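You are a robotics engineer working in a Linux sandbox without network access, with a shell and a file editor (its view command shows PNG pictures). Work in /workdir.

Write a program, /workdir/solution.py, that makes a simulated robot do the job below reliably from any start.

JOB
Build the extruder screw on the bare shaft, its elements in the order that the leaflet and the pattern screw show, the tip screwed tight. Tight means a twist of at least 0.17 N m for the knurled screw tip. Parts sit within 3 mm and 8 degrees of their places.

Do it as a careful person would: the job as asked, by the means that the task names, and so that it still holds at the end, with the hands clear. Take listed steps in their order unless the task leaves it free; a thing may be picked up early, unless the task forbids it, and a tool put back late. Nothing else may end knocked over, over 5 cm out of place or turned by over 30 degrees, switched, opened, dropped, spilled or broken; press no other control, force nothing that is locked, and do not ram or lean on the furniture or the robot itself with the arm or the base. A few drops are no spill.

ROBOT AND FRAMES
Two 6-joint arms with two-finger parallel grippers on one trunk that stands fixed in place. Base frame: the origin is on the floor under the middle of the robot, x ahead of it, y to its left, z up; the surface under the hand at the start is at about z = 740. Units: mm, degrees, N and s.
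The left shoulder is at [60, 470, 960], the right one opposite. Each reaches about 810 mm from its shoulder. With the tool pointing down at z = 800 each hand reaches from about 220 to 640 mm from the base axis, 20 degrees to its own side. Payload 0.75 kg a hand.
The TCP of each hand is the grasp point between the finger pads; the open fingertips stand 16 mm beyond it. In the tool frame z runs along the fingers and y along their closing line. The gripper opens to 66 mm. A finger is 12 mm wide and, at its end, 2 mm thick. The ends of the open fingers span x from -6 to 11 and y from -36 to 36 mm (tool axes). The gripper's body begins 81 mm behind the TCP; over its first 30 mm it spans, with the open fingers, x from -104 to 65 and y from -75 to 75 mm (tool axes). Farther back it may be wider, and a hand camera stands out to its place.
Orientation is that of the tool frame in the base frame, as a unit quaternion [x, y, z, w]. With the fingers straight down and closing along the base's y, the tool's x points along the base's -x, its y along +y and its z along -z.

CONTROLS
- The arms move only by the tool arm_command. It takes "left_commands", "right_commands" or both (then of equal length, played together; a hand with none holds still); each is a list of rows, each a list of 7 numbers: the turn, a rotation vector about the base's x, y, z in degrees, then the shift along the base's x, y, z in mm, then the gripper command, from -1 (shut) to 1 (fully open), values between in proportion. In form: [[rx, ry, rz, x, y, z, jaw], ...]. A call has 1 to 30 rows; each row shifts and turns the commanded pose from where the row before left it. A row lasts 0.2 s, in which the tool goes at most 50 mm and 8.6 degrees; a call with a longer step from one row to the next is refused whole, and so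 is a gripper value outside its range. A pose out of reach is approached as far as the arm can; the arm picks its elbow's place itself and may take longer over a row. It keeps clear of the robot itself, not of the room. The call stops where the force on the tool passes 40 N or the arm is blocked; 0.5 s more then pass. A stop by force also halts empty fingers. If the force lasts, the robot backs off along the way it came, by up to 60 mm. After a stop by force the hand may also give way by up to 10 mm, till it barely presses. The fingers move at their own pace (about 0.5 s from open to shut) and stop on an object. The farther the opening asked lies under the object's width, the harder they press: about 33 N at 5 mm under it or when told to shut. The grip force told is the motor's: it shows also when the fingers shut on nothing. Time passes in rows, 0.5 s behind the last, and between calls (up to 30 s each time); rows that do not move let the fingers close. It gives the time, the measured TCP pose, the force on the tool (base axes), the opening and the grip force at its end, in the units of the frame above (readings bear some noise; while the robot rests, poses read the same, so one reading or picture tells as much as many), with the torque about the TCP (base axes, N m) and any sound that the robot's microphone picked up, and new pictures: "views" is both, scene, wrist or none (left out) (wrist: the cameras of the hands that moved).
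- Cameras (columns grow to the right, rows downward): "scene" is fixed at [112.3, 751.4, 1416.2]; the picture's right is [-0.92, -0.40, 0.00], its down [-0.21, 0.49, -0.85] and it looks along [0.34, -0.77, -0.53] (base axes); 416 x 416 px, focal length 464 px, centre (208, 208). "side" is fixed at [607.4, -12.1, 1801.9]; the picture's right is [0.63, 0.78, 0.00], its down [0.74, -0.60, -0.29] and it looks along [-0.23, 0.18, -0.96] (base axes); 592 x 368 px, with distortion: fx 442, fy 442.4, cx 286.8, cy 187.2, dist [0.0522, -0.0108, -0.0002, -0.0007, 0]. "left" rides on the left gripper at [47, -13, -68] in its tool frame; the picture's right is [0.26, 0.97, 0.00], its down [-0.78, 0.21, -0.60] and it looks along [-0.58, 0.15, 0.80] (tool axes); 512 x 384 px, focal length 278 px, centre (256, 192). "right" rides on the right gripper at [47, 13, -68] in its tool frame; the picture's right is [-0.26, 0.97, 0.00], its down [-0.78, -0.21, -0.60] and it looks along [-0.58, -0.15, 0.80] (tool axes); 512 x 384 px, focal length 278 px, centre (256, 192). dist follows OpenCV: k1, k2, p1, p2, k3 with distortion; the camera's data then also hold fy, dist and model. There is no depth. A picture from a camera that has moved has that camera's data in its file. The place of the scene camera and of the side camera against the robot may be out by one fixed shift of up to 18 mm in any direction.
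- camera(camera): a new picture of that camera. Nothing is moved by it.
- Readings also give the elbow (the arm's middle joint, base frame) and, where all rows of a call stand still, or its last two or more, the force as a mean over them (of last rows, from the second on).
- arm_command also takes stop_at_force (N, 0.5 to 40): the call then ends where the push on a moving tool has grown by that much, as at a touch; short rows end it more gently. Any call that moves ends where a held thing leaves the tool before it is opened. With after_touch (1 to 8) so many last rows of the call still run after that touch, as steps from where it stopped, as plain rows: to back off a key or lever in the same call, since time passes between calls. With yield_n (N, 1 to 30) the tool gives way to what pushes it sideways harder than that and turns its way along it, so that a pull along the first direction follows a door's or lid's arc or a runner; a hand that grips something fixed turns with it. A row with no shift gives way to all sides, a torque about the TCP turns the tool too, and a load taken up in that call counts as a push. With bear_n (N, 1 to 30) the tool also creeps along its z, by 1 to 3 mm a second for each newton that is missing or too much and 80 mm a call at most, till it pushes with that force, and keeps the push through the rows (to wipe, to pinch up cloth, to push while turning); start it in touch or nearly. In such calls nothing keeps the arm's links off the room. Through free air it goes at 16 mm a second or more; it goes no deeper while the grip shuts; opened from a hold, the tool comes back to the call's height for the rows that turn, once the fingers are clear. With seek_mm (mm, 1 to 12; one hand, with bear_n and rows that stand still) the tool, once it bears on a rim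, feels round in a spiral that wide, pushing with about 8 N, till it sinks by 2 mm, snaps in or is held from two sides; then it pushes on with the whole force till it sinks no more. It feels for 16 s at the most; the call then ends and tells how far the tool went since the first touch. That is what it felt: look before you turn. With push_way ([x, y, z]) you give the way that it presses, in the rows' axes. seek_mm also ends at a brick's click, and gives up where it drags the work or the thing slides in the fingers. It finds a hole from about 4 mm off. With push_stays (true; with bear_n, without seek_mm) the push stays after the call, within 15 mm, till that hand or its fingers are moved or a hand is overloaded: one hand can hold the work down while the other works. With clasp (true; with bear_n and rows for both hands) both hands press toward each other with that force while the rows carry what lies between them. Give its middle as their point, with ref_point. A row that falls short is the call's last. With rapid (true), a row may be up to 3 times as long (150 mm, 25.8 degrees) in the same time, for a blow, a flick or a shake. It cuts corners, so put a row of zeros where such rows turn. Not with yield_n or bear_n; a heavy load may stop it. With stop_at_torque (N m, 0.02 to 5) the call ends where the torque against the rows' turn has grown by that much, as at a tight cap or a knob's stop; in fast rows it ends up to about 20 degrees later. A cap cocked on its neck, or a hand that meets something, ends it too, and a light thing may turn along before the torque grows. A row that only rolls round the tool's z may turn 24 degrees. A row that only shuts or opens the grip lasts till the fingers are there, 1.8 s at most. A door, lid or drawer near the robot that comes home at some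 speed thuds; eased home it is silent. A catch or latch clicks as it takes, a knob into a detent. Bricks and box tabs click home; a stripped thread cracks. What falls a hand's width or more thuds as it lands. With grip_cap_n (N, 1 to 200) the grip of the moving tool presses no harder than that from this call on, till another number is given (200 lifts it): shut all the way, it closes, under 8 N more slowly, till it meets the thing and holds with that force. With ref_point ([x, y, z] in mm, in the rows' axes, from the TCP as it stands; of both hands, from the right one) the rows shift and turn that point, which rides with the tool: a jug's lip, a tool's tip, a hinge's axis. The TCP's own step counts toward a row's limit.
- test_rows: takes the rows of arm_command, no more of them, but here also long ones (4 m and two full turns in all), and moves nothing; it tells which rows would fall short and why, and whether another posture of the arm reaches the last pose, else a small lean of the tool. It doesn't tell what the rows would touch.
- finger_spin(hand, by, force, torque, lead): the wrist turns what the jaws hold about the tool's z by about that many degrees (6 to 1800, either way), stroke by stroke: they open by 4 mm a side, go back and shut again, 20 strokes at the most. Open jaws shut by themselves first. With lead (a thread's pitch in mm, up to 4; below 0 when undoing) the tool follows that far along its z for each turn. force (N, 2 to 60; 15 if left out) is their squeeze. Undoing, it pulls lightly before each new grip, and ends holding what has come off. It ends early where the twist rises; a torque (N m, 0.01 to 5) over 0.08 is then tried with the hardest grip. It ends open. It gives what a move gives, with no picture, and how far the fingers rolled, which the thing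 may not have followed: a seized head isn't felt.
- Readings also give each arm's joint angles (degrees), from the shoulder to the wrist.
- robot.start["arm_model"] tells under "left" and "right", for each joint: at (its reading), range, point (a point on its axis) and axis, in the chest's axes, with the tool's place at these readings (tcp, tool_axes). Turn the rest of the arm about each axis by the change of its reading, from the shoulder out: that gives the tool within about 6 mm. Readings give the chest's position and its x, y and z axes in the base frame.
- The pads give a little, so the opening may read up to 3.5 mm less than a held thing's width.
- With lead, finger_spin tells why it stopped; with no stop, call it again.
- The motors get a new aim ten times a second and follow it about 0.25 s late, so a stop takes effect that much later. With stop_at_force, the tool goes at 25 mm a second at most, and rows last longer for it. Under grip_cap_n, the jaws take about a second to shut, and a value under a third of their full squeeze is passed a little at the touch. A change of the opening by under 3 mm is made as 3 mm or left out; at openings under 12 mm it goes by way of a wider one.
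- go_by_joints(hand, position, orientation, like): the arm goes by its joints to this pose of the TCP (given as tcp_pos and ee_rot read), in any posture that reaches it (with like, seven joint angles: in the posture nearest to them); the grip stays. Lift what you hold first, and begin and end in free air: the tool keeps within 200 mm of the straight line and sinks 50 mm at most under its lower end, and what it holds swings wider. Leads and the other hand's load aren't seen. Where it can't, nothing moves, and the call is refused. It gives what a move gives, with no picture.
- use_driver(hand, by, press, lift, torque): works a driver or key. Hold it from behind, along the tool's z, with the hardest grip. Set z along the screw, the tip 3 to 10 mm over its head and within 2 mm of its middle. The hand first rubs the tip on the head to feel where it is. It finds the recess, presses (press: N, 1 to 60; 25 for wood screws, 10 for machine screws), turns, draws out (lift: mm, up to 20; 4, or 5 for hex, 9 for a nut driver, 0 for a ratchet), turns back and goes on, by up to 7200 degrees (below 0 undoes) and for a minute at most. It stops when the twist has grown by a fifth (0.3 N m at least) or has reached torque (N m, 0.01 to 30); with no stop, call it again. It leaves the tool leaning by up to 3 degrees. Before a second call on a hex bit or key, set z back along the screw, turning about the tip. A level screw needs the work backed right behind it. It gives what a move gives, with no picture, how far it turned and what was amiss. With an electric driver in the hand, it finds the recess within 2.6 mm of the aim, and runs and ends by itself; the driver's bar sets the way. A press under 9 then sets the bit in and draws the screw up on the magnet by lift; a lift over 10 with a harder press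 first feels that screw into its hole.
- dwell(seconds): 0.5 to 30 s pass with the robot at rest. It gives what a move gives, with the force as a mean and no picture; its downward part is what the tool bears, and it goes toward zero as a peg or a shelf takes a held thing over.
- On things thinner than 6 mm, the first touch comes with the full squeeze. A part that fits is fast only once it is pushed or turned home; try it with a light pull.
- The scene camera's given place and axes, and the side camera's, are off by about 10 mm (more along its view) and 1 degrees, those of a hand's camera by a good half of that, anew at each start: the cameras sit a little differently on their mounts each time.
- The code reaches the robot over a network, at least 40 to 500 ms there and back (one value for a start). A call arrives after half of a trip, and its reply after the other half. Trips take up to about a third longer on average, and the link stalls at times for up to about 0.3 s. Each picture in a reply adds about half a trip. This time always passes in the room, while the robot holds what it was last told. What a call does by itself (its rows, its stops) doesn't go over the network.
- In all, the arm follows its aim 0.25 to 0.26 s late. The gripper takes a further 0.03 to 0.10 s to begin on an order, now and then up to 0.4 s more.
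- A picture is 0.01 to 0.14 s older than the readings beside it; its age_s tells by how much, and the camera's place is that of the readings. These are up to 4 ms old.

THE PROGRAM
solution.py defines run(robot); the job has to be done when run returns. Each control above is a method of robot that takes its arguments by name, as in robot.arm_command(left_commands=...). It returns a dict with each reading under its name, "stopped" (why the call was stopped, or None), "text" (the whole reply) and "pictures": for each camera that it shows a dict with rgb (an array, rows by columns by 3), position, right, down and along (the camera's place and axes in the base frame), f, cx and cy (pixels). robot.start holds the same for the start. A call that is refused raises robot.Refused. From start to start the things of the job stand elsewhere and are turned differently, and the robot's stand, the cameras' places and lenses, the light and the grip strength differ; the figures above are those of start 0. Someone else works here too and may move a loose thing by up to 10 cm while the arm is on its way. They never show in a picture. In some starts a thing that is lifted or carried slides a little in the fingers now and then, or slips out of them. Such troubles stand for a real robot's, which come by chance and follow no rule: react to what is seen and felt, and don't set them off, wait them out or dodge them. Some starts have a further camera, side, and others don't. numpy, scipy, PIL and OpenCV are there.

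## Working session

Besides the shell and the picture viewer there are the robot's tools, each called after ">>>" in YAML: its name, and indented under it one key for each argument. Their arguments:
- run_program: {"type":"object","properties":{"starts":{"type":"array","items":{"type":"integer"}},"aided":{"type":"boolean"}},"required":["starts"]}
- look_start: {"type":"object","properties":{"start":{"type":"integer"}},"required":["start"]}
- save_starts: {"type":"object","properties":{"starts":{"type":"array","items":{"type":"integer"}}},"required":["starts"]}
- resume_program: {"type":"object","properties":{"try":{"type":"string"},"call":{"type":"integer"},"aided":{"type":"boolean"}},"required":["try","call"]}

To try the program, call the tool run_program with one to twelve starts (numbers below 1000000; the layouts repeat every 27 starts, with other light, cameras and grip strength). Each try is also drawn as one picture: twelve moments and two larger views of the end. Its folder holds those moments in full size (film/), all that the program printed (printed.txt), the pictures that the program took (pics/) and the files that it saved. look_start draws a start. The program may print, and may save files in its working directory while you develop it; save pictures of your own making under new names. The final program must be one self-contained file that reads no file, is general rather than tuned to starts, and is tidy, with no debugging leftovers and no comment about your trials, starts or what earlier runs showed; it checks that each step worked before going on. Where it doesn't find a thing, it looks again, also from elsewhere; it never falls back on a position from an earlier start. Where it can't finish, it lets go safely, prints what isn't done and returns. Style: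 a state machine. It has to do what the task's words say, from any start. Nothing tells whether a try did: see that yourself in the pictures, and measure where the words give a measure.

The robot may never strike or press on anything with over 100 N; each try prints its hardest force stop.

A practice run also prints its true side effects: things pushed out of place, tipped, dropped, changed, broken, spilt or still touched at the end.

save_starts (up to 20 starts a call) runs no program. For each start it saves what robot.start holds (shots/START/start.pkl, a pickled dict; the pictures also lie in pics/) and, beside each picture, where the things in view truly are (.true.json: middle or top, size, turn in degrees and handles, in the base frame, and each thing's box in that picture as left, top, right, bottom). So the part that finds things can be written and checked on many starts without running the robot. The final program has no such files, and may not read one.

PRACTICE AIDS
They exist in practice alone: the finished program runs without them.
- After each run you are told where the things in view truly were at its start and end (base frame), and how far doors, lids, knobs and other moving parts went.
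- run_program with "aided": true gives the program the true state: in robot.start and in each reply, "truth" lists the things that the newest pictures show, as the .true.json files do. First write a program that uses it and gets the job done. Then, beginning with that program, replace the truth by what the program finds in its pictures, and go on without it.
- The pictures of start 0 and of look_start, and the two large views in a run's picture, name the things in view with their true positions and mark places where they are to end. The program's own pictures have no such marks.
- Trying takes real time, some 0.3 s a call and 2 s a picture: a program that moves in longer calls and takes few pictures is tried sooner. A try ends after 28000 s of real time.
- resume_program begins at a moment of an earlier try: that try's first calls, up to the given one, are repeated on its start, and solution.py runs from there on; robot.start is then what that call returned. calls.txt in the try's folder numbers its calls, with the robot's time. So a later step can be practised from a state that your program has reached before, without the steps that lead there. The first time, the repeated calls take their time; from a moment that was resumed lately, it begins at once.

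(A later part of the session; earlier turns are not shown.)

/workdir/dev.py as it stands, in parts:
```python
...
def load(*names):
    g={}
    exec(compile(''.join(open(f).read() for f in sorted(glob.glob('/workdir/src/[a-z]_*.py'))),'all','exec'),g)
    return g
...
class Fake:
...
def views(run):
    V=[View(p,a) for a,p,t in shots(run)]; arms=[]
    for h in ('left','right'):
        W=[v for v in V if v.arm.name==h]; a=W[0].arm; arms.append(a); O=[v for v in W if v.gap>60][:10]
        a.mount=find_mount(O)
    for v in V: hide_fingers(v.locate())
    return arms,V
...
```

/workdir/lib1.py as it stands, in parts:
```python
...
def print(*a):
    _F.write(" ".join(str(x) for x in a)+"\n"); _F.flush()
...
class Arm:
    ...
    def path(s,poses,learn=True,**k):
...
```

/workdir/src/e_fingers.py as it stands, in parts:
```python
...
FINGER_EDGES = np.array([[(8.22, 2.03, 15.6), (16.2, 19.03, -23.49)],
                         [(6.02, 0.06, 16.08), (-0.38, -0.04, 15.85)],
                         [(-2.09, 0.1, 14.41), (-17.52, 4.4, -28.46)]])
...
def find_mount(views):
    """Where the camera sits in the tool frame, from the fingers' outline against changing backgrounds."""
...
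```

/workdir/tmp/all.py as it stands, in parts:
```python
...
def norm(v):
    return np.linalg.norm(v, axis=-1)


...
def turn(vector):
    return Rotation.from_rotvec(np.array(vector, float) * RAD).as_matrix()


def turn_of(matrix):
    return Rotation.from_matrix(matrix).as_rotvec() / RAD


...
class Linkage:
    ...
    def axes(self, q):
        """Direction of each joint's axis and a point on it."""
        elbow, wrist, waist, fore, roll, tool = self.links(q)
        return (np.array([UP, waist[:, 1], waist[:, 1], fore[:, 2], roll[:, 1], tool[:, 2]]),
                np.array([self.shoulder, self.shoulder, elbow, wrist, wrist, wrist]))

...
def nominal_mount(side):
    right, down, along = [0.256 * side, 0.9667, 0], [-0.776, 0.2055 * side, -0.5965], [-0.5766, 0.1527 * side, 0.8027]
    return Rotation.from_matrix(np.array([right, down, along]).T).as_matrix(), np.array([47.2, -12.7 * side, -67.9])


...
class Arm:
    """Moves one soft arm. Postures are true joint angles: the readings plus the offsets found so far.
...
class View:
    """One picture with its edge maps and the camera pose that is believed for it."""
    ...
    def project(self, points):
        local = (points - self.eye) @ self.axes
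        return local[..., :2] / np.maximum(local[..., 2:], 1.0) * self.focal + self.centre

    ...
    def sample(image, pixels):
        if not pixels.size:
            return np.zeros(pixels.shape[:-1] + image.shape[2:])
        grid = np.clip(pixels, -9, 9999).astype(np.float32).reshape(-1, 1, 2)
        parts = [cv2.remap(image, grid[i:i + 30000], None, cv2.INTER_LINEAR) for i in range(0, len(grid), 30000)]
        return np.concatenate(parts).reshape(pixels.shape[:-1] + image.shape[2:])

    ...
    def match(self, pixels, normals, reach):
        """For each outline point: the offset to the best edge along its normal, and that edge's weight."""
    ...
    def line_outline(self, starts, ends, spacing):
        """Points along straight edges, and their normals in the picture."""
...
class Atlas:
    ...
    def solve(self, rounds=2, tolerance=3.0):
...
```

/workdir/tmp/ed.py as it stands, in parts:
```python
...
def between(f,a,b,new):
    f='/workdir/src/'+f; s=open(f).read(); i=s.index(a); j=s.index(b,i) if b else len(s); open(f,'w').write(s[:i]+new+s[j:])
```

View /workdir/tmp/m.png

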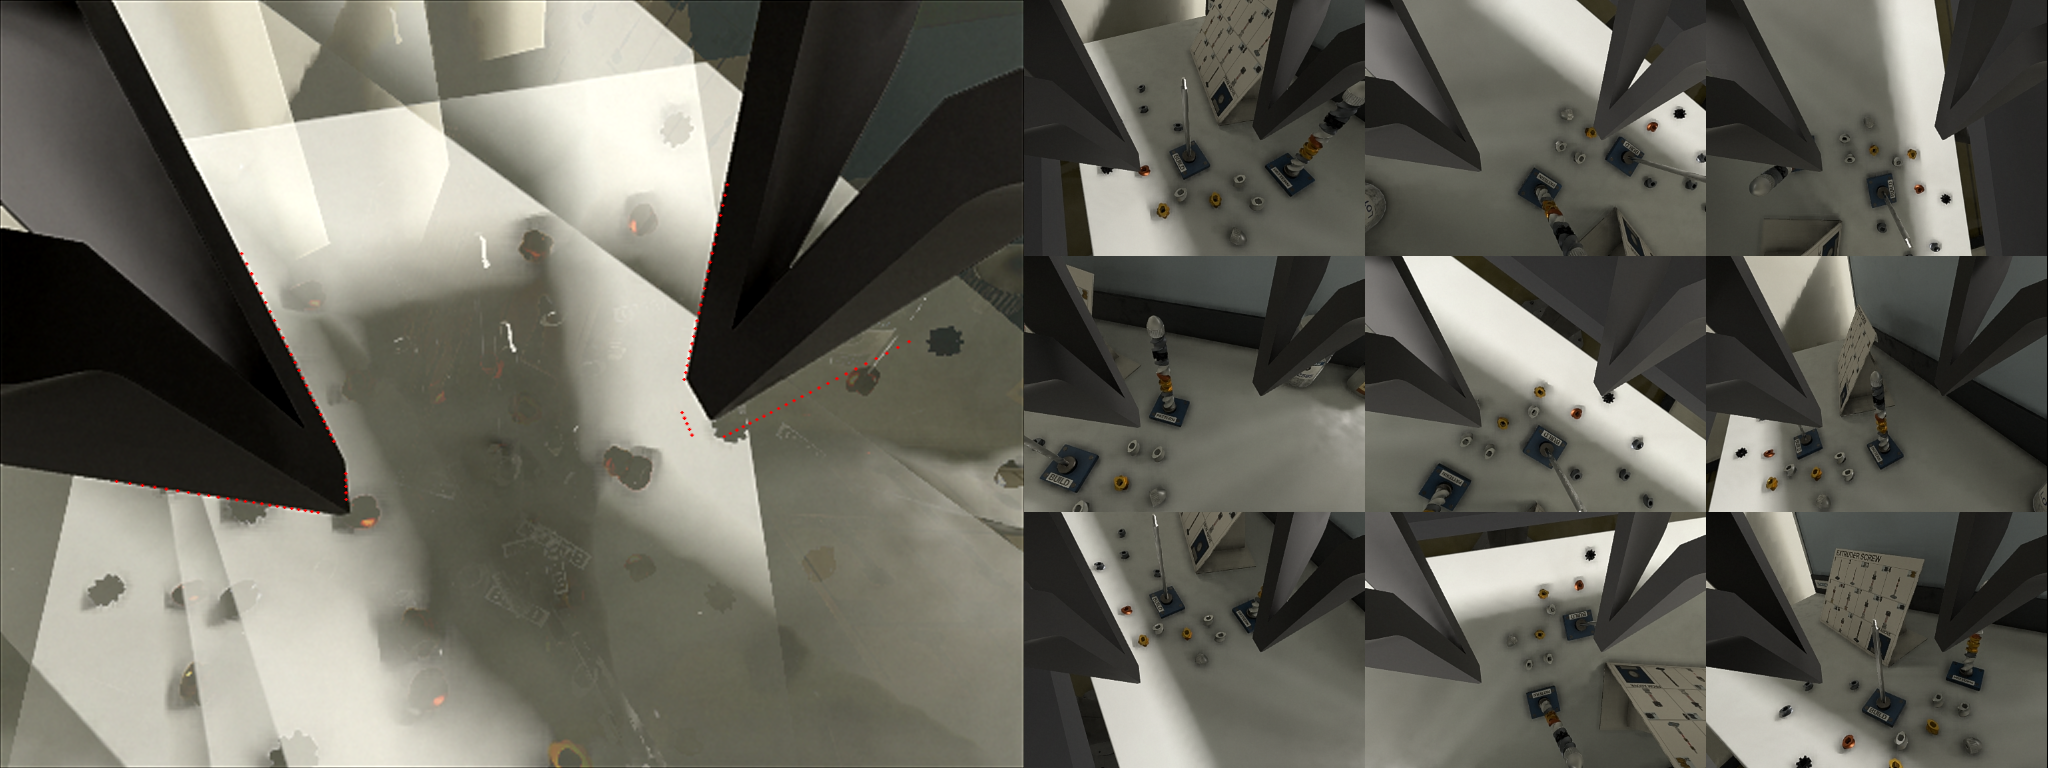

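```bash
cd /workdir; cat > tmp/k.py <<'E'
from dev import *
import os
out={}
for d in sorted(glob.glob('/workdir/runs/03[689]_*')+glob.glob('/workdir/runs/04[12]_*')):
    if not os.path.exists(d+'/log.pkl'): continue
    run=d.split('/')[-1]; st,log=pickle.load(open(d+'/log.pkl','rb'))
    end=[int(l.split()[2]) for l in open(d+'/out.txt') if l.startswith(('STATE read','STATE gather'))][0]
    P={'left':[],'right':[]}
    for n,k,r in log[:end]:
        if 'left_finger_gap' in r: last=r
        if n=='camera' and len(P[k['camera']])<9: P[k['camera']].append((r['pictures'][k['camera']],last[k['camera']+'_finger_gap']))
    pickle.dump(P,open(f'/workdir/tmp/fm_{run}.pkl','wb'))
    for h in P:
        V=[]
        for p,g in P[h]:
            v=View(p); v.gap=g; v.arm=Arm(Fake(st),h); V.append(v)
        out[run,h]=find_mount(V)
    del log
pickle.dump(out,open('/workdir/tmp/oldmounts.pkl','wb')); print(len(out))
E
./py tmp/k.py; cd tmp; cat > e.py <<'E'
from ed import *
between('e_fingers.py','FINGER_EDGES = ','FINGER_OUTLINE','''FINGER_EDGES = np.array([[(16.2, 19.03, -23.49), (8.22, 2.03, 15.6)],
                         [(6.02, 0.06, 16.08), (-0.38, -0.04, 15.85)],
                         [(-2.09, 0.1, 14.41), (-17.52, 4.4, -28.46)]])
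''')
between('e_fingers.py','def finger_edges','def hide_fingers','''def find_mount(views):
    """Where the camera sits in the tool frame, from the fingers' outline against changing backgrounds."""
    view = View(dict(views[0].picture, rgb=np.percentile([v.rgb for v in views], 85, axis=0).astype(np.uint8)))
    grey = cv2.GaussianBlur(view.rgb.mean(2).astype(np.float32), (0, 0), 0.6)
    view.slope_x, view.slope_y = (cv2.Scharr(grey, -1, *way)[..., None] / 32 / grey.mean() for way in ((1, 0), (0, 1)))
    slopes = (np.dstack([v.slope_x.mean(2), v.slope_y.mean(2)]) for v in views)
    lasting = cv2.GaussianBlur(sum(slope / (norm(slope)[..., None] + 0.06) for slope in slopes), (0, 0), 2.5)
    edges = FINGER_EDGES + [0, np.mean([v.gap for v in views]) / 2, 0]
    edges = np.vstack([edges, edges[:, ::-1] * [1, -1, 1]])
    view.axes, view.eye = axes, eye = nominal_mount(views[0].arm.side)
    points, normals = view.line_outline(edges[:, 0], edges[:, 1], 2.5)
    shifts = np.mgrid[-15:16:1.2, -15:16:1.2, -18:19:2].reshape(3, -1).T @ axes.T
    scores = (view.sample(lasting, view.project(points - shifts[:, None])) * normals).sum((1, 2))
    change, spread = np.r_[0, 0, 0, shifts[scores.argmax()]], np.array([0.6] * 3 + [6.0] * 3)
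    for reach in (5, 4, 3, 2, 2, 2, 2, 2):
        view.axes, view.eye = turn(change[:3]) @ axes, eye + change[3:]
        points, normals = view.line_outline(edges[:, 0], edges[:, 1], 0.8)
        offset, weight = view.match(view.project(points), normals, reach)
        weight = weight / (1 + (offset / (0.3 * reach)) ** 2)
        motion = -view.motion(points, normals, view.eye)
        change += np.linalg.solve(motion.T * weight @ motion + np.diag(spread ** -2.0),
                                  motion.T @ (weight * offset) - change / spread ** 2)
    return view.axes, view.eye


''')
E
python e.py; cd ..; head -14 src/e_fingers.py; cat > tmp/k.py <<'E'
from dev import *
old=pickle.load(open('/workdir/tmp/oldmounts.pkl','rb')); st=pickle.load(open('/workdir/shots/0/start.pkl','rb')); D=[];N=[]
for (run,h),m in old.items():
    P=pickle.load(open(f'/workdir/tmp/fm_{run}.pkl','rb')); V=[]
    for p,g in P[h]:
        v=View(p); v.gap=g; v.arm=Arm(Fake(st),h); V.append(v)
    t=time.time(); n=find_mount(V); t=time.time()-t; n1=find_mount(V[:1]); n3=find_mount(V[:3]); nom=nominal_mount(V[0].arm.side)
    d=np.r_[turn_of(n[0]@m[0].T),n[1]-m[1]]; D.append(d); N.append(np.r_[turn_of(n[0]@nom[0].T),(n[1]-nom[1])@nom[0]])
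    if abs(d).max()>0.15 or norm(n1[1]-n[1])>1.5 or norm(n3[1]-n[1])>1.5: print(run,h,len(V),d,'%.1f %.1f'%(norm(n1[1]-n[1]),norm(n3[1]-n[1])),N[-1],round(t,2))
print(np.median(np.abs(D),0),np.std(N,0),np.abs(N).max(0))
E
./py tmp/k.py
```

```text
82


# ---------------------------------------------------------------- the fingers in the picture

# Corners of a finger's outline as the hand camera sees it: tool frame, with y counted from the pad.
FINGER_EDGES = np.array([[(16.2, 19.03, -23.49), (8.22, 2.03, 15.6)],
                         [(6.02, 0.06, 16.08), (-0.38, -0.04, 15.85)],
                         [(-2.09, 0.1, 14.41), (-17.52, 4.4, -28.46)]])
FINGER_OUTLINE = np.array([(-24.5, 6.3, -47.8), (-1.6, -0.1, 15.9), (7.9, 0, 16.3), (8.0, 1.6, 16.4),
                           (18.5, 23.8, -34.4), (23, 90, -34.4)])


def find_mount(views):
    """Where the camera sits in the tool frame, from the fingers' outline against changing backgrounds."""
036_start14 left 9 [  0.22  -0.38  -0.08 -15.77   1.89  -1.32] 37.7 22.7 [  0.21  -0.08   0.37 -10.86   9.36  15.26] 0.33
036_start14 right 9 [  0.17  -0.48   0.41 -15.86  -0.2   -4.92] 24.3 25.9 [-0.04 -0.1  -0.05  0.25 11.22 12.  ] 0.29
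036_start15 left 7 [ -0.78   0.13   0.32 -16.68   1.1    4.82] 24.4 0.5 [-0.54 -0.17  0.22  2.48 13.02  1.03] 0.24
036_start15 right 9 [-0.54 -0.11  0.61 20.71  6.89 -3.82] 3.9 1.1 [ -0.15   0.13   0.11   0.98 -15.1  -14.73] 0.27
036_start2 left 7 [  0.14  -0.02  -0.14 -15.75   2.16   5.98] 30.4 8.2 [ 0.08  0.08  0.06 -0.71  8.98 12.07] 0.28
036_start2 right 9 [-0.4   0.23 -0.34 23.53  9.66 -6.28] 5.4 3.4 [ -0.52  -0.19   0.27   2.04 -15.1  -15.  ] 0.28
036_start23 left 7 [ 0.16  0.58 -0.88  4.91 11.21 15.13] 17.5 29.4 [  0.12   0.13  -0.26   7.4  -10.06   9.9 ] 0.25
036_start23 right 9 [-0.24  0.57 -1.08  0.25 18.12 23.56] 40.8 37.1 [ -0.02   0.53  -0.35  13.56 -14.75  12.13] 0.29
036_start4 left 9 [  0.22  -0.3    0.75  -7.32  -6.63 -14.95] 30.3 18.7 [-0.24 -0.18  0.23 -8.09 11.36 -6.54] 0.28
036_start4 right 9 [ -0.21  -0.13  -0.14 -18.24   0.28   5.61] 28.3 29.5 [-0.08  0.08  0.08  5.35 11.15  8.55] 0.3
036_start8 left 7 [  0.23   0.42  -0.06 -17.15   1.92   1.73] 14.2 1.0 [ 0.03  0.02  0.25 -1.49 14.14 11.47] 0.25
036_start8 right 9 [  0.23   0.34  -0.12 -17.94   1.51   4.56] 2.6 42.7 [-0.06  0.02  0.01  2.98 10.37 16.05] 0.29
038_start11 left 7 [  0.51  -0.2   -0.49 -15.1    1.59   1.75] 18.2 1.8 [ 0.11 -0.22 -0.02 -2.96  8.89 17.71] 0.26
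038_start11 right 9 [ 0.01  0.16 -0.48 21.57  2.17 -7.27] 3.3 4.8 [  0.29   0.14  -0.23  -4.34 -12.58 -17.6 ] 0.28
038_start12 left 9 [ -0.64   0.23   0.11 -15.42   1.     1.74] 4.0 19.4 [ 0.02 -0.1   0.09 -6.5  12.74  5.73] 0.3
038_start12 right 9 [-0.15  0.25 -0.24 24.83 12.65 -9.13] 19.2 2.3 [ -0.07   0.06  -0.05   5.01 -14.68 -10.09] 0.28
038_start13 left 9 [  0.7   -0.52   0.21 -15.48   1.93   1.84] 26.5 32.2 [ 0.27 -0.39  0.01 -3.68 14.89 11.66] 0.28
038_start13 right 9 [ 0.23  0.12 -0.38 19.51  3.46 -3.19] 26.2 16.1 [  0.08   0.07  -0.    -0.38 -13.22 -13.07] 0.27
038_start16 left 7 [ -0.45   0.42  -0.03 -16.21   0.97   2.49] 34.7 32.9 [-0.05  0.1  -0.01 -2.2  10.1  14.43] 0.25
038_start16 right 9 [ -0.51   0.29  -0.11  21.97   4.98 -11.09] 20.8 1.9 [  0.11   0.1   -0.    -5.53  -6.81 -12.26] 0.27
038_start17 left 9 [  0.09   0.47  -0.33 -17.22  -0.04  -6.48] 12.3 13.6 [-0.03 -0.13 -0.04 -2.12 14.18  0.95] 0.26
038_start17 right 9 [ -0.76  -0.    -0.82 -17.25  -1.74 -11.93] 28.6 31.0 [-0.02 -0.09  0.05 -2.62 14.55 -7.46] 0.31
038_start3 left 7 [  0.51   0.31   0.23   7.63 -17.29   2.6 ] 17.9 5.0 [  0.27   0.09  -0.03 -14.99 -12.29 -11.33] 0.21
038_start3 right 9 [ 0.33  0.71 -0.46 16.59  1.53  2.04] 21.0 2.7 [ 0.29  0.14 -0.09 -6.64 -9.1  -5.46] 0.24
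038_start5 left 7 [ -0.49   0.05   0.01 -13.67   1.08   0.57] 20.0 0.8 [  0.02  -0.21  -0.01 -10.2   15.01  17.34] 0.22
038_start5 right 9 [-0.59  0.84  0.39 -5.26 13.98 30.58] 8.4 37.1 [ -0.18   0.39  -0.19  14.97 -14.27  17.16] 0.31
038_start6 left 7 [ -0.03  -0.31   0.19 -13.95   0.85   1.05] 26.7 4.9 [-0.02 -0.07 -0.08 -4.33  8.5  14.19] 0.21
038_start6 right 9 [ 0.14  0.2   0.29 16.92  4.12  3.93] 15.1 14.4 [  0.02  -0.03  -0.03  -0.98 -11.16 -18.78] 0.25
038_start9 left 9 [  0.08  -0.26   0.46 -15.94   1.93   5.65] 29.9 3.8 [-0.2   0.04 -0.02 -4.86 13.71 10.05] 0.22
038_start9 right 9 [  0.31  -0.34  -0.85 -15.06  -1.14  -0.67] 9.6 29.0 [ 0.06  0.02 -0.08  5.23 11.07  6.19] 0.24
039_start18 left 7 [  0.03  -0.15  -0.2  -17.25   2.66   2.89] 33.5 5.3 [ 0.1  -0.12  0.08  0.91  9.66 12.72] 0.2
039_start18 right 9 [-0.31  0.9   0.5  16.07  4.47  0.97] 12.9 13.3 [-0.21 -0.01  0.21 -1.58 -9.03 -5.65] 0.23
039_start19 left 7 [  0.36  -0.18   0.55 -15.58   2.24   3.02] 30.8 35.2 [ 0.11 -0.3  -0.03 -1.72 14.56  9.61] 0.2
039_start19 right 9 [  0.11   0.01  -1.07 -17.58  -1.11   5.82] 9.3 31.3 [-0.06 -0.04 -0.19  8.73 12.32  2.4 ] 0.23
039_start20 left 9 [ -0.15  -0.27   0.33 -15.02   0.62   1.64] 7.7 2.9 [-0.   -0.19 -0.15 -5.46  7.57  8.29] 0.22
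039_start20 right 9 [ -0.73  -0.14   0.16 -14.16  -1.01  -1.34] 29.2 35.7 [-0.32  0.02 -0.06  8.69  8.15 17.61] 0.23
039_start21 left 7 [ -0.37  -0.61   0.16 -10.65   0.69  12.5 ] 13.3 22.7 [-0.01  0.08  0.07 -0.6  -1.5  13.57] 0.19
039_start21 right 9 [ 0.24  0.03 -1.06 -8.03  9.26 26.49] 41.6 0.8 [ -0.04   0.38  -0.43  13.53 -13.13  17.22] 0.23
039_start22 left 8 [ -0.33   0.71   0.35   4.95 -17.66   4.55] 23.0 22.3 [ -0.25   0.55   0.35 -11.59  -8.99   2.23] 0.24
039_start22 right 9 [  0.33  -0.51  -0.14 -17.79   0.86   5.8 ] 30.7 39.2 [-0.02 -0.09 -0.06  4.19 11.52 11.98] 0.24
039_start24 left 9 [  0.45  -0.43   0.25 -15.62   1.9    1.38] 36.0 22.6 [ 0.11 -0.16  0.2  -0.05 14.24  3.22] 0.24
039_start24 right 9 [  0.33  -0.11   0.31 -17.84   1.18   0.18] 3.2 3.0 [-0.03 -0.06  0.05 12.73 10.1  13.52] 0.27
039_start25 left 7 [ -0.04   0.34   0.88   3.79 -16.2   -8.52] 22.7 1.2 [  0.33  -0.15  -0.04 -14.84   1.92  -9.89] 0.3
039_start25 right 9 [ -0.05   0.35   0.04  12.1  -13.79  -0.72] 40.7 40.5 [  0.26   0.13   0.05 -14.44  -6.34 -14.27] 0.26
039_start26 left 7 [ -0.28   0.09   0.02   0.75 -15.04   0.6 ] 22.5 12.4 [  0.39  -0.18  -0.16 -13.61   0.06   1.09] 0.25
039_start26 right 9 [ 0.32 -0.07 -0.64 23.21  5.56 -9.69] 21.6 4.4 [  0.18   0.34   0.11  -3.86 -11.88  -9.25] 0.25
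039_start8 left 7 [  0.51   0.24  -0.41   1.23 -15.18  -5.24] 30.9 25.9 [  0.28  -0.15  -0.12 -13.36   0.51  -7.34] 0.24
039_start8 right 9 [  0.21   0.34  -0.1  -18.41   1.53   2.07] 3.5 42.6 [-0.06  0.01  0.05  3.15 12.21 14.32] 0.27
041_start47 left 7 [ -0.19  -0.17   0.64 -15.42   1.87   2.06] 33.1 31.9 [ 0.19 -0.17  0.11 -6.43 12.16 14.84] 0.23
041_start47 right 9 [-0.17 -0.03  0.12 21.54  8.8  -6.21] 30.5 6.9 [ -0.22   0.06   0.02   7.51 -15.35 -15.81] 0.28
041_start55 left 7 [  0.09  -0.46  -0.31 -16.1    2.62   6.35] 35.3 0.6 [ 0.16 -0.44  0.13 -8.75 13.19  9.76] 0.23
041_start55 right 9 [  1.18  -0.21  -0.47 -17.07   0.93   1.99] 41.2 40.6 [-0.03 -0.17 -0.21  7.57 10.78 18.65] 0.27
041_start56 left 7 [  0.17  -0.14  -0.12 -14.8    0.05   2.29] 26.8 2.9 [ 0.05 -0.01  0.04 -4.36 11.94  4.69] 0.25
041_start56 right 9 [ -0.33   0.92  -0.12   8.39 -10.04   6.29] 31.6 15.3 [  0.07   0.11  -0.01  -0.48 -10.06   3.86] 0.28
041_start58 left 7 [  0.26  -0.02   0.13 -15.42   1.68  -0.32] 29.0 0.9 [-0.12 -0.07 -0.14 -0.93  8.85  7.81] 0.23
041_start58 right 9 [  0.32  -0.05  -0.84 -16.09  -1.58   0.44] 19.0 1.7 [ 0.24  0.18 -0.35  0.41  7.07 -4.04] 0.26
041_start61 left 7 [-0.07  1.    0.55 19.42 -3.04 -3.55] 1.1 36.1 [  0.09   0.18  -0.08   0.38 -13.59 -16.64] 0.25
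041_start61 right 9 [-0.18  0.28 -0.14 20.54  8.58 -4.27] 34.1 25.7 [  0.13   0.04  -0.18   9.93 -13.63 -16.62] 0.29
041_start68 left 7 [ -0.32   0.34   0.09 -15.49   0.71   2.41] 34.3 32.3 [ 0.05 -0.08  0.04 -0.28  7.69 11.78] 0.24
041_start68 right 9 [ -0.23   0.41  -0.08 -15.88  -0.43  -1.61] 23.3 25.7 [-0.22 -0.03 -0.12  1.52 11.42 14.27] 0.27
041_start69 left 7 [  0.01   0.27   0.24 -16.19   1.35  -1.05] 23.4 2.3 [-0.13  0.28  0.18 -1.78 10.81  5.58] 0.24
041_start69 right 9 [  0.37  -0.11  -0.72 -16.16   0.1    3.03] 41.3 43.8 [-0.02  0.06 -0.16  5.41  8.81 18.55] 0.27
041_start77 left 7 [  0.62   0.07  -0.49 -15.65   1.79   2.22] 33.1 1.3 [ 0.2  -0.06 -0.09  0.92 11.24 10.05] 0.24
041_start77 right 9 [ 0.12  0.67 -0.33 18.12  5.42  1.46] 29.7 0.7 [ -0.04   0.01  -0.05   5.45 -15.44 -16.09] 0.27
041_start81 left 7 [  0.78   0.2   -0.38   7.23 -16.48   2.25] 26.2 2.6 [  0.45  -0.18  -0.22  -9.95 -15.06  -7.91] 0.23
041_start81 right 9 [ 0.69  0.11 -0.23 18.93  2.96 -6.38] 24.7 11.9 [  0.21  -0.03  -0.22  -1.78  -5.8  -12.95] 0.28
042_start57 left 7 [  0.51  -0.02   0.36 -18.06   4.3    5.82] 35.3 8.5 [-0.13 -0.14 -0.03  4.05 10.15 15.8 ] 0.23
042_start57 right 9 [ -0.38  -0.65   0.14 -16.85  -1.56  -4.09] 17.6 19.2 [ 0.08 -0.28  0.06  3.08 14.53  2.12] 0.27
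042_start58 left 7 [  0.22   0.24   0.43 -16.11   0.95  -0.16] 30.0 0.9 [-0.16  0.18  0.16 -1.83  9.14  8.22] 0.25
042_start58 right 9 [  0.08  -0.22  -0.49 -17.19  -0.56   1.46] 18.4 2.5 [-0.    0.   -0.    1.67  7.1  -2.73] 0.28
042_start59 left 7 [ 0.06  0.    0.62  2.4  11.43 27.23] 20.5 20.6 [ -0.17  -0.04  -0.08  11.12 -11.5    8.3 ] 0.23
042_start59 right 9 [ 0.76 -1.2   3.92 -7.08 14.1  -7.75] 27.6 29.4 [ -0.62  -0.16   0.17  11.25  10.1  -14.48] 0.26
042_start61 left 7 [-0.2   0.9   0.59 20.12 -3.23 -4.76] 1.0 36.9 [ -0.04   0.09  -0.04   0.39 -13.45 -18.04] 0.23
042_start61 right 9 [ -0.18   0.32  -0.07 -18.36  -0.07   1.06] 27.9 29.8 [ 0.11  0.07 -0.12 11.5  15.14 11.4 ] 0.26
042_start62 left 7 [  0.11   0.35   0.04 -16.83   1.5   -0.51] 43.4 1.8 [ 0.18  0.17  0.23 -5.97 15.45 15.91] 0.23
042_start62 right 9 [ -0.61  -0.41  -0.48 -16.49  -1.27  -3.99] 12.5 6.8 [ 0.19 -0.22 -0.26  0.35  8.72 -0.16] 0.23
042_start65 left 7 [ -0.38  -0.02   0.99 -16.56   2.67   4.78] 33.0 32.6 [-0.17 -0.18  0.33 -3.85 15.03 -0.24] 0.19
042_start65 right 9 [ -0.54   0.01   0.17 -15.08  -0.95   1.17] 38.5 38.4 [-0.08  0.    0.05  2.96 11.52 16.01] 0.23
042_start66 left 9 [ 0.15 -0.44 -0.16 -9.39 -5.92 -5.69] 40.3 27.2 [-0.08 -0.21  0.05 -9.29 12.14 12.2 ] 0.22
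042_start66 right 9 [-0.36 -0.48  0.75 20.51  8.18 -4.91] 16.5 5.6 [  0.05  -0.01  -0.2    4.2  -10.41 -18.03] 0.24
042_start67 left 7 [  0.26   0.01  -0.07 -16.19   1.88   3.52] 25.4 5.4 [ 0.24 -0.31 -0.22 -3.15  8.75  2.13] 0.19
042_start67 right 9 [ -0.38   0.02  -0.05 -14.44  -0.72  -1.13] 26.1 17.0 [ 0.01 -0.06 -0.08 -1.79  6.26 10.47] 0.22
[ 0.27  0.26  0.32 16.09  1.91  3.53] [ 0.19  0.18  0.16  6.89 11.06 11.65] [ 0.62  0.55  0.43 14.99 15.45 18.78]
```

```bash
cd /workdir && cat src/e_fingers.py && cat tmp/k.py && diff src_040/e_fingers.py src/e_fingers.py | head -150
```

```text
# ---------------------------------------------------------------- the fingers in the picture

# Corners of a finger's outline as the hand camera sees it: tool frame, with y counted from the pad.
FINGER_EDGES = np.array([[(16.2, 19.03, -23.49), (8.22, 2.03, 15.6)],
                         [(6.02, 0.06, 16.08), (-0.38, -0.04, 15.85)],
                         [(-2.09, 0.1, 14.41), (-17.52, 4.4, -28.46)]])
FINGER_OUTLINE = np.array([(-24.5, 6.3, -47.8), (-1.6, -0.1, 15.9), (7.9, 0, 16.3), (8.0, 1.6, 16.4),
                           (18.5, 23.8, -34.4), (23, 90, -34.4)])


def find_mount(views):
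    """Where the camera sits in the tool frame, from the fingers' outline against changing backgrounds."""
    view = View(dict(views[0].picture, rgb=np.percentile([v.rgb for v in views], 85, axis=0).astype(np.uint8)))
    grey = cv2.GaussianBlur(view.rgb.mean(2).astype(np.float32), (0, 0), 0.6)
    view.slope_x, view.slope_y = (cv2.Scharr(grey, -1, *way)[..., None] / 32 / grey.mean() for way in ((1, 0), (0, 1)))
    slopes = (np.dstack([v.slope_x.mean(2), v.slope_y.mean(2)]) for v in views)
    lasting = cv2.GaussianBlur(sum(slope / (norm(slope)[..., None] + 0.06) for slope in slopes), (0, 0), 2.5)
    edges = FINGER_EDGES + [0, np.mean([v.gap for v in views]) / 2, 0]
    edges = np.vstack([edges, edges[:, ::-1] * [1, -1, 1]])
    view.axes, view.eye = axes, eye = nominal_mount(views[0].arm.side)
    points, normals = view.line_outline(edges[:, 0], edges[:, 1], 2.5)
    shifts = np.mgrid[-15:16:1.2, -15:16:1.2, -18:19:2].reshape(3, -1).T @ axes.T
    scores = (view.sample(lasting, view.project(points - shifts[:, None])) * normals).sum((1, 2))
    change, spread = np.r_[0, 0, 0, shifts[scores.argmax()]], np.array([0.6] * 3 + [6.0] * 3)
    for reach in (5, 4, 3, 2, 2, 2, 2, 2):
        view.axes, view.eye = turn(change[:3]) @ axes, eye + change[3:]
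        points, normals = view.line_outline(edges[:, 0], edges[:, 1], 0.8)
        offset, weight = view.match(view.project(points), normals, reach)
        weight = weight / (1 + (offset / (0.3 * reach)) ** 2)
        motion = -view.motion(points, normals, view.eye)
        change += np.linalg.solve(motion.T * weight @ motion + np.diag(spread ** -2.0),
                                  motion.T @ (weight * offset) - change / spread ** 2)
    return view.axes, view.eye


def hide_fingers(view):
    """Mark what the fingers cover in a view."""
    axes, eye = view.arm.mount
    cover = np.zeros((view.height, view.width), np.uint8)
    for side in (1, -1):
        local = ((FINGER_OUTLINE + [0, view.gap / 2, 0]) * [1, side, 1] - eye) @ axes
        pixels = local[:, :2] / local[:, 2:] * view.focal + view.centre
        pixels = np.vstack([pixels, [(pixels[-1, 0], 3000), (pixels[0, 0], 3000)]])
        cv2.fillPoly(cover, [np.rint(pixels).astype(np.int32)], 1)
    cover = cv2.dilate(cover, np.ones((5, 5), np.uint8))
    view.open[2:-2, 2:-2] = 1 - cover[2:-2, 2:-2]
    view.maps = None
from dev import *
old=pickle.load(open('/workdir/tmp/oldmounts.pkl','rb')); st=pickle.load(open('/workdir/shots/0/start.pkl','rb')); D=[];N=[]
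for (run,h),m in old.items():
    P=pickle.load(open(f'/workdir/tmp/fm_{run}.pkl','rb')); V=[]
    for p,g in P[h]:
        v=View(p); v.gap=g; v.arm=Arm(Fake(st),h); V.append(v)
    t=time.time(); n=find_mount(V); t=time.time()-t; n1=find_mount(V[:1]); n3=find_mount(V[:3]); nom=nominal_mount(V[0].arm.side)
    d=np.r_[turn_of(n[0]@m[0].T),n[1]-m[1]]; D.append(d); N.append(np.r_[turn_of(n[0]@nom[0].T),(n[1]-nom[1])@nom[0]])
    if abs(d).max()>0.15 or norm(n1[1]-n[1])>1.5 or norm(n3[1]-n[1])>1.5: print(run,h,len(V),d,'%.1f %.1f'%(norm(n1[1]-n[1]),norm(n3[1]-n[1])),N[-1],round(t,2))
print(np.median(np.abs(D),0),np.std(N,0),np.abs(N).max(0))
6c6
< FINGER_EDGES = np.array([[(8.22, 2.03, 15.6), (16.2, 19.03, -23.49)],
---
> FINGER_EDGES = np.array([[(16.2, 19.03, -23.49), (8.22, 2.03, 15.6)],
13,16d12
< def finger_edges(gap):
<     return np.concatenate([(FINGER_EDGES + [0, gap / 2, 0]) * [1, side, 1] for side in (1, -1)])
< 
< 
21,30c17,27
<     limit = (np.percentile(grey, 15) + np.percentile(grey, 70)) / 2
<     _, regions = cv2.connectedComponents((grey > limit).astype(np.uint8))
<     outside = (regions == np.bincount(regions[regions > 0]).argmax()).astype(np.uint8)
<     distance = cv2.distanceTransform(outside, cv2.DIST_L2, 5) - cv2.distanceTransform(1 - outside, cv2.DIST_L2, 5)
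<     distance = cv2.GaussianBlur(distance, (0, 0), 1.0)
<     view.slope_x, view.slope_y = (cv2.Scharr(grey, -1, *way)[..., None] / 32 / limit for way in ((1, 0), (0, 1)))
<     edges = finger_edges(np.mean([v.gap for v in views]))
<     axes, eye = nominal_mount(views[0].arm.side)
<     change, spread = np.zeros(6), np.array([0.6] * 3 + [6.0] * 3)
<     for step in range(16):
---
>     view.slope_x, view.slope_y = (cv2.Scharr(grey, -1, *way)[..., None] / 32 / grey.mean() for way in ((1, 0), (0, 1)))
>     slopes = (np.dstack([v.slope_x.mean(2), v.slope_y.mean(2)]) for v in views)
>     lasting = cv2.GaussianBlur(sum(slope / (norm(slope)[..., None] + 0.06) for slope in slopes), (0, 0), 2.5)
>     edges = FINGER_EDGES + [0, np.mean([v.gap for v in views]) / 2, 0]
>     edges = np.vstack([edges, edges[:, ::-1] * [1, -1, 1]])
>     view.axes, view.eye = axes, eye = nominal_mount(views[0].arm.side)
>     points, normals = view.line_outline(edges[:, 0], edges[:, 1], 2.5)
>     shifts = np.mgrid[-15:16:1.2, -15:16:1.2, -18:19:2].reshape(3, -1).T @ axes.T
>     scores = (view.sample(lasting, view.project(points - shifts[:, None])) * normals).sum((1, 2))
>     change, spread = np.r_[0, 0, 0, shifts[scores.argmax()]], np.array([0.6] * 3 + [6.0] * 3)
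>     for reach in (5, 4, 3, 2, 2, 2, 2, 2):
33,40c30,31
<         pixels = view.project(points)
<         if step < 10:
<             ahead, behind = view.sample(distance, pixels + normals), view.sample(distance, pixels - normals)
<             offset, weight = -(ahead + behind) / 2 * np.sign(ahead - behind), view.sample(view.open, pixels)
<             weight = weight / (1 + (offset * step / 30) ** 2)
<         else:
<             offset, weight = view.match(pixels, normals, 2)
<             weight = weight / (1 + (offset / 0.6) ** 2)
---
>         offset, weight = view.match(view.project(points), normals, reach)
>         weight = weight / (1 + (offset / (0.3 * reach)) ** 2)
44c35
<     return (view.axes, view.eye), (weight > 0.4).mean()
---
>     return view.axes, view.eye
```

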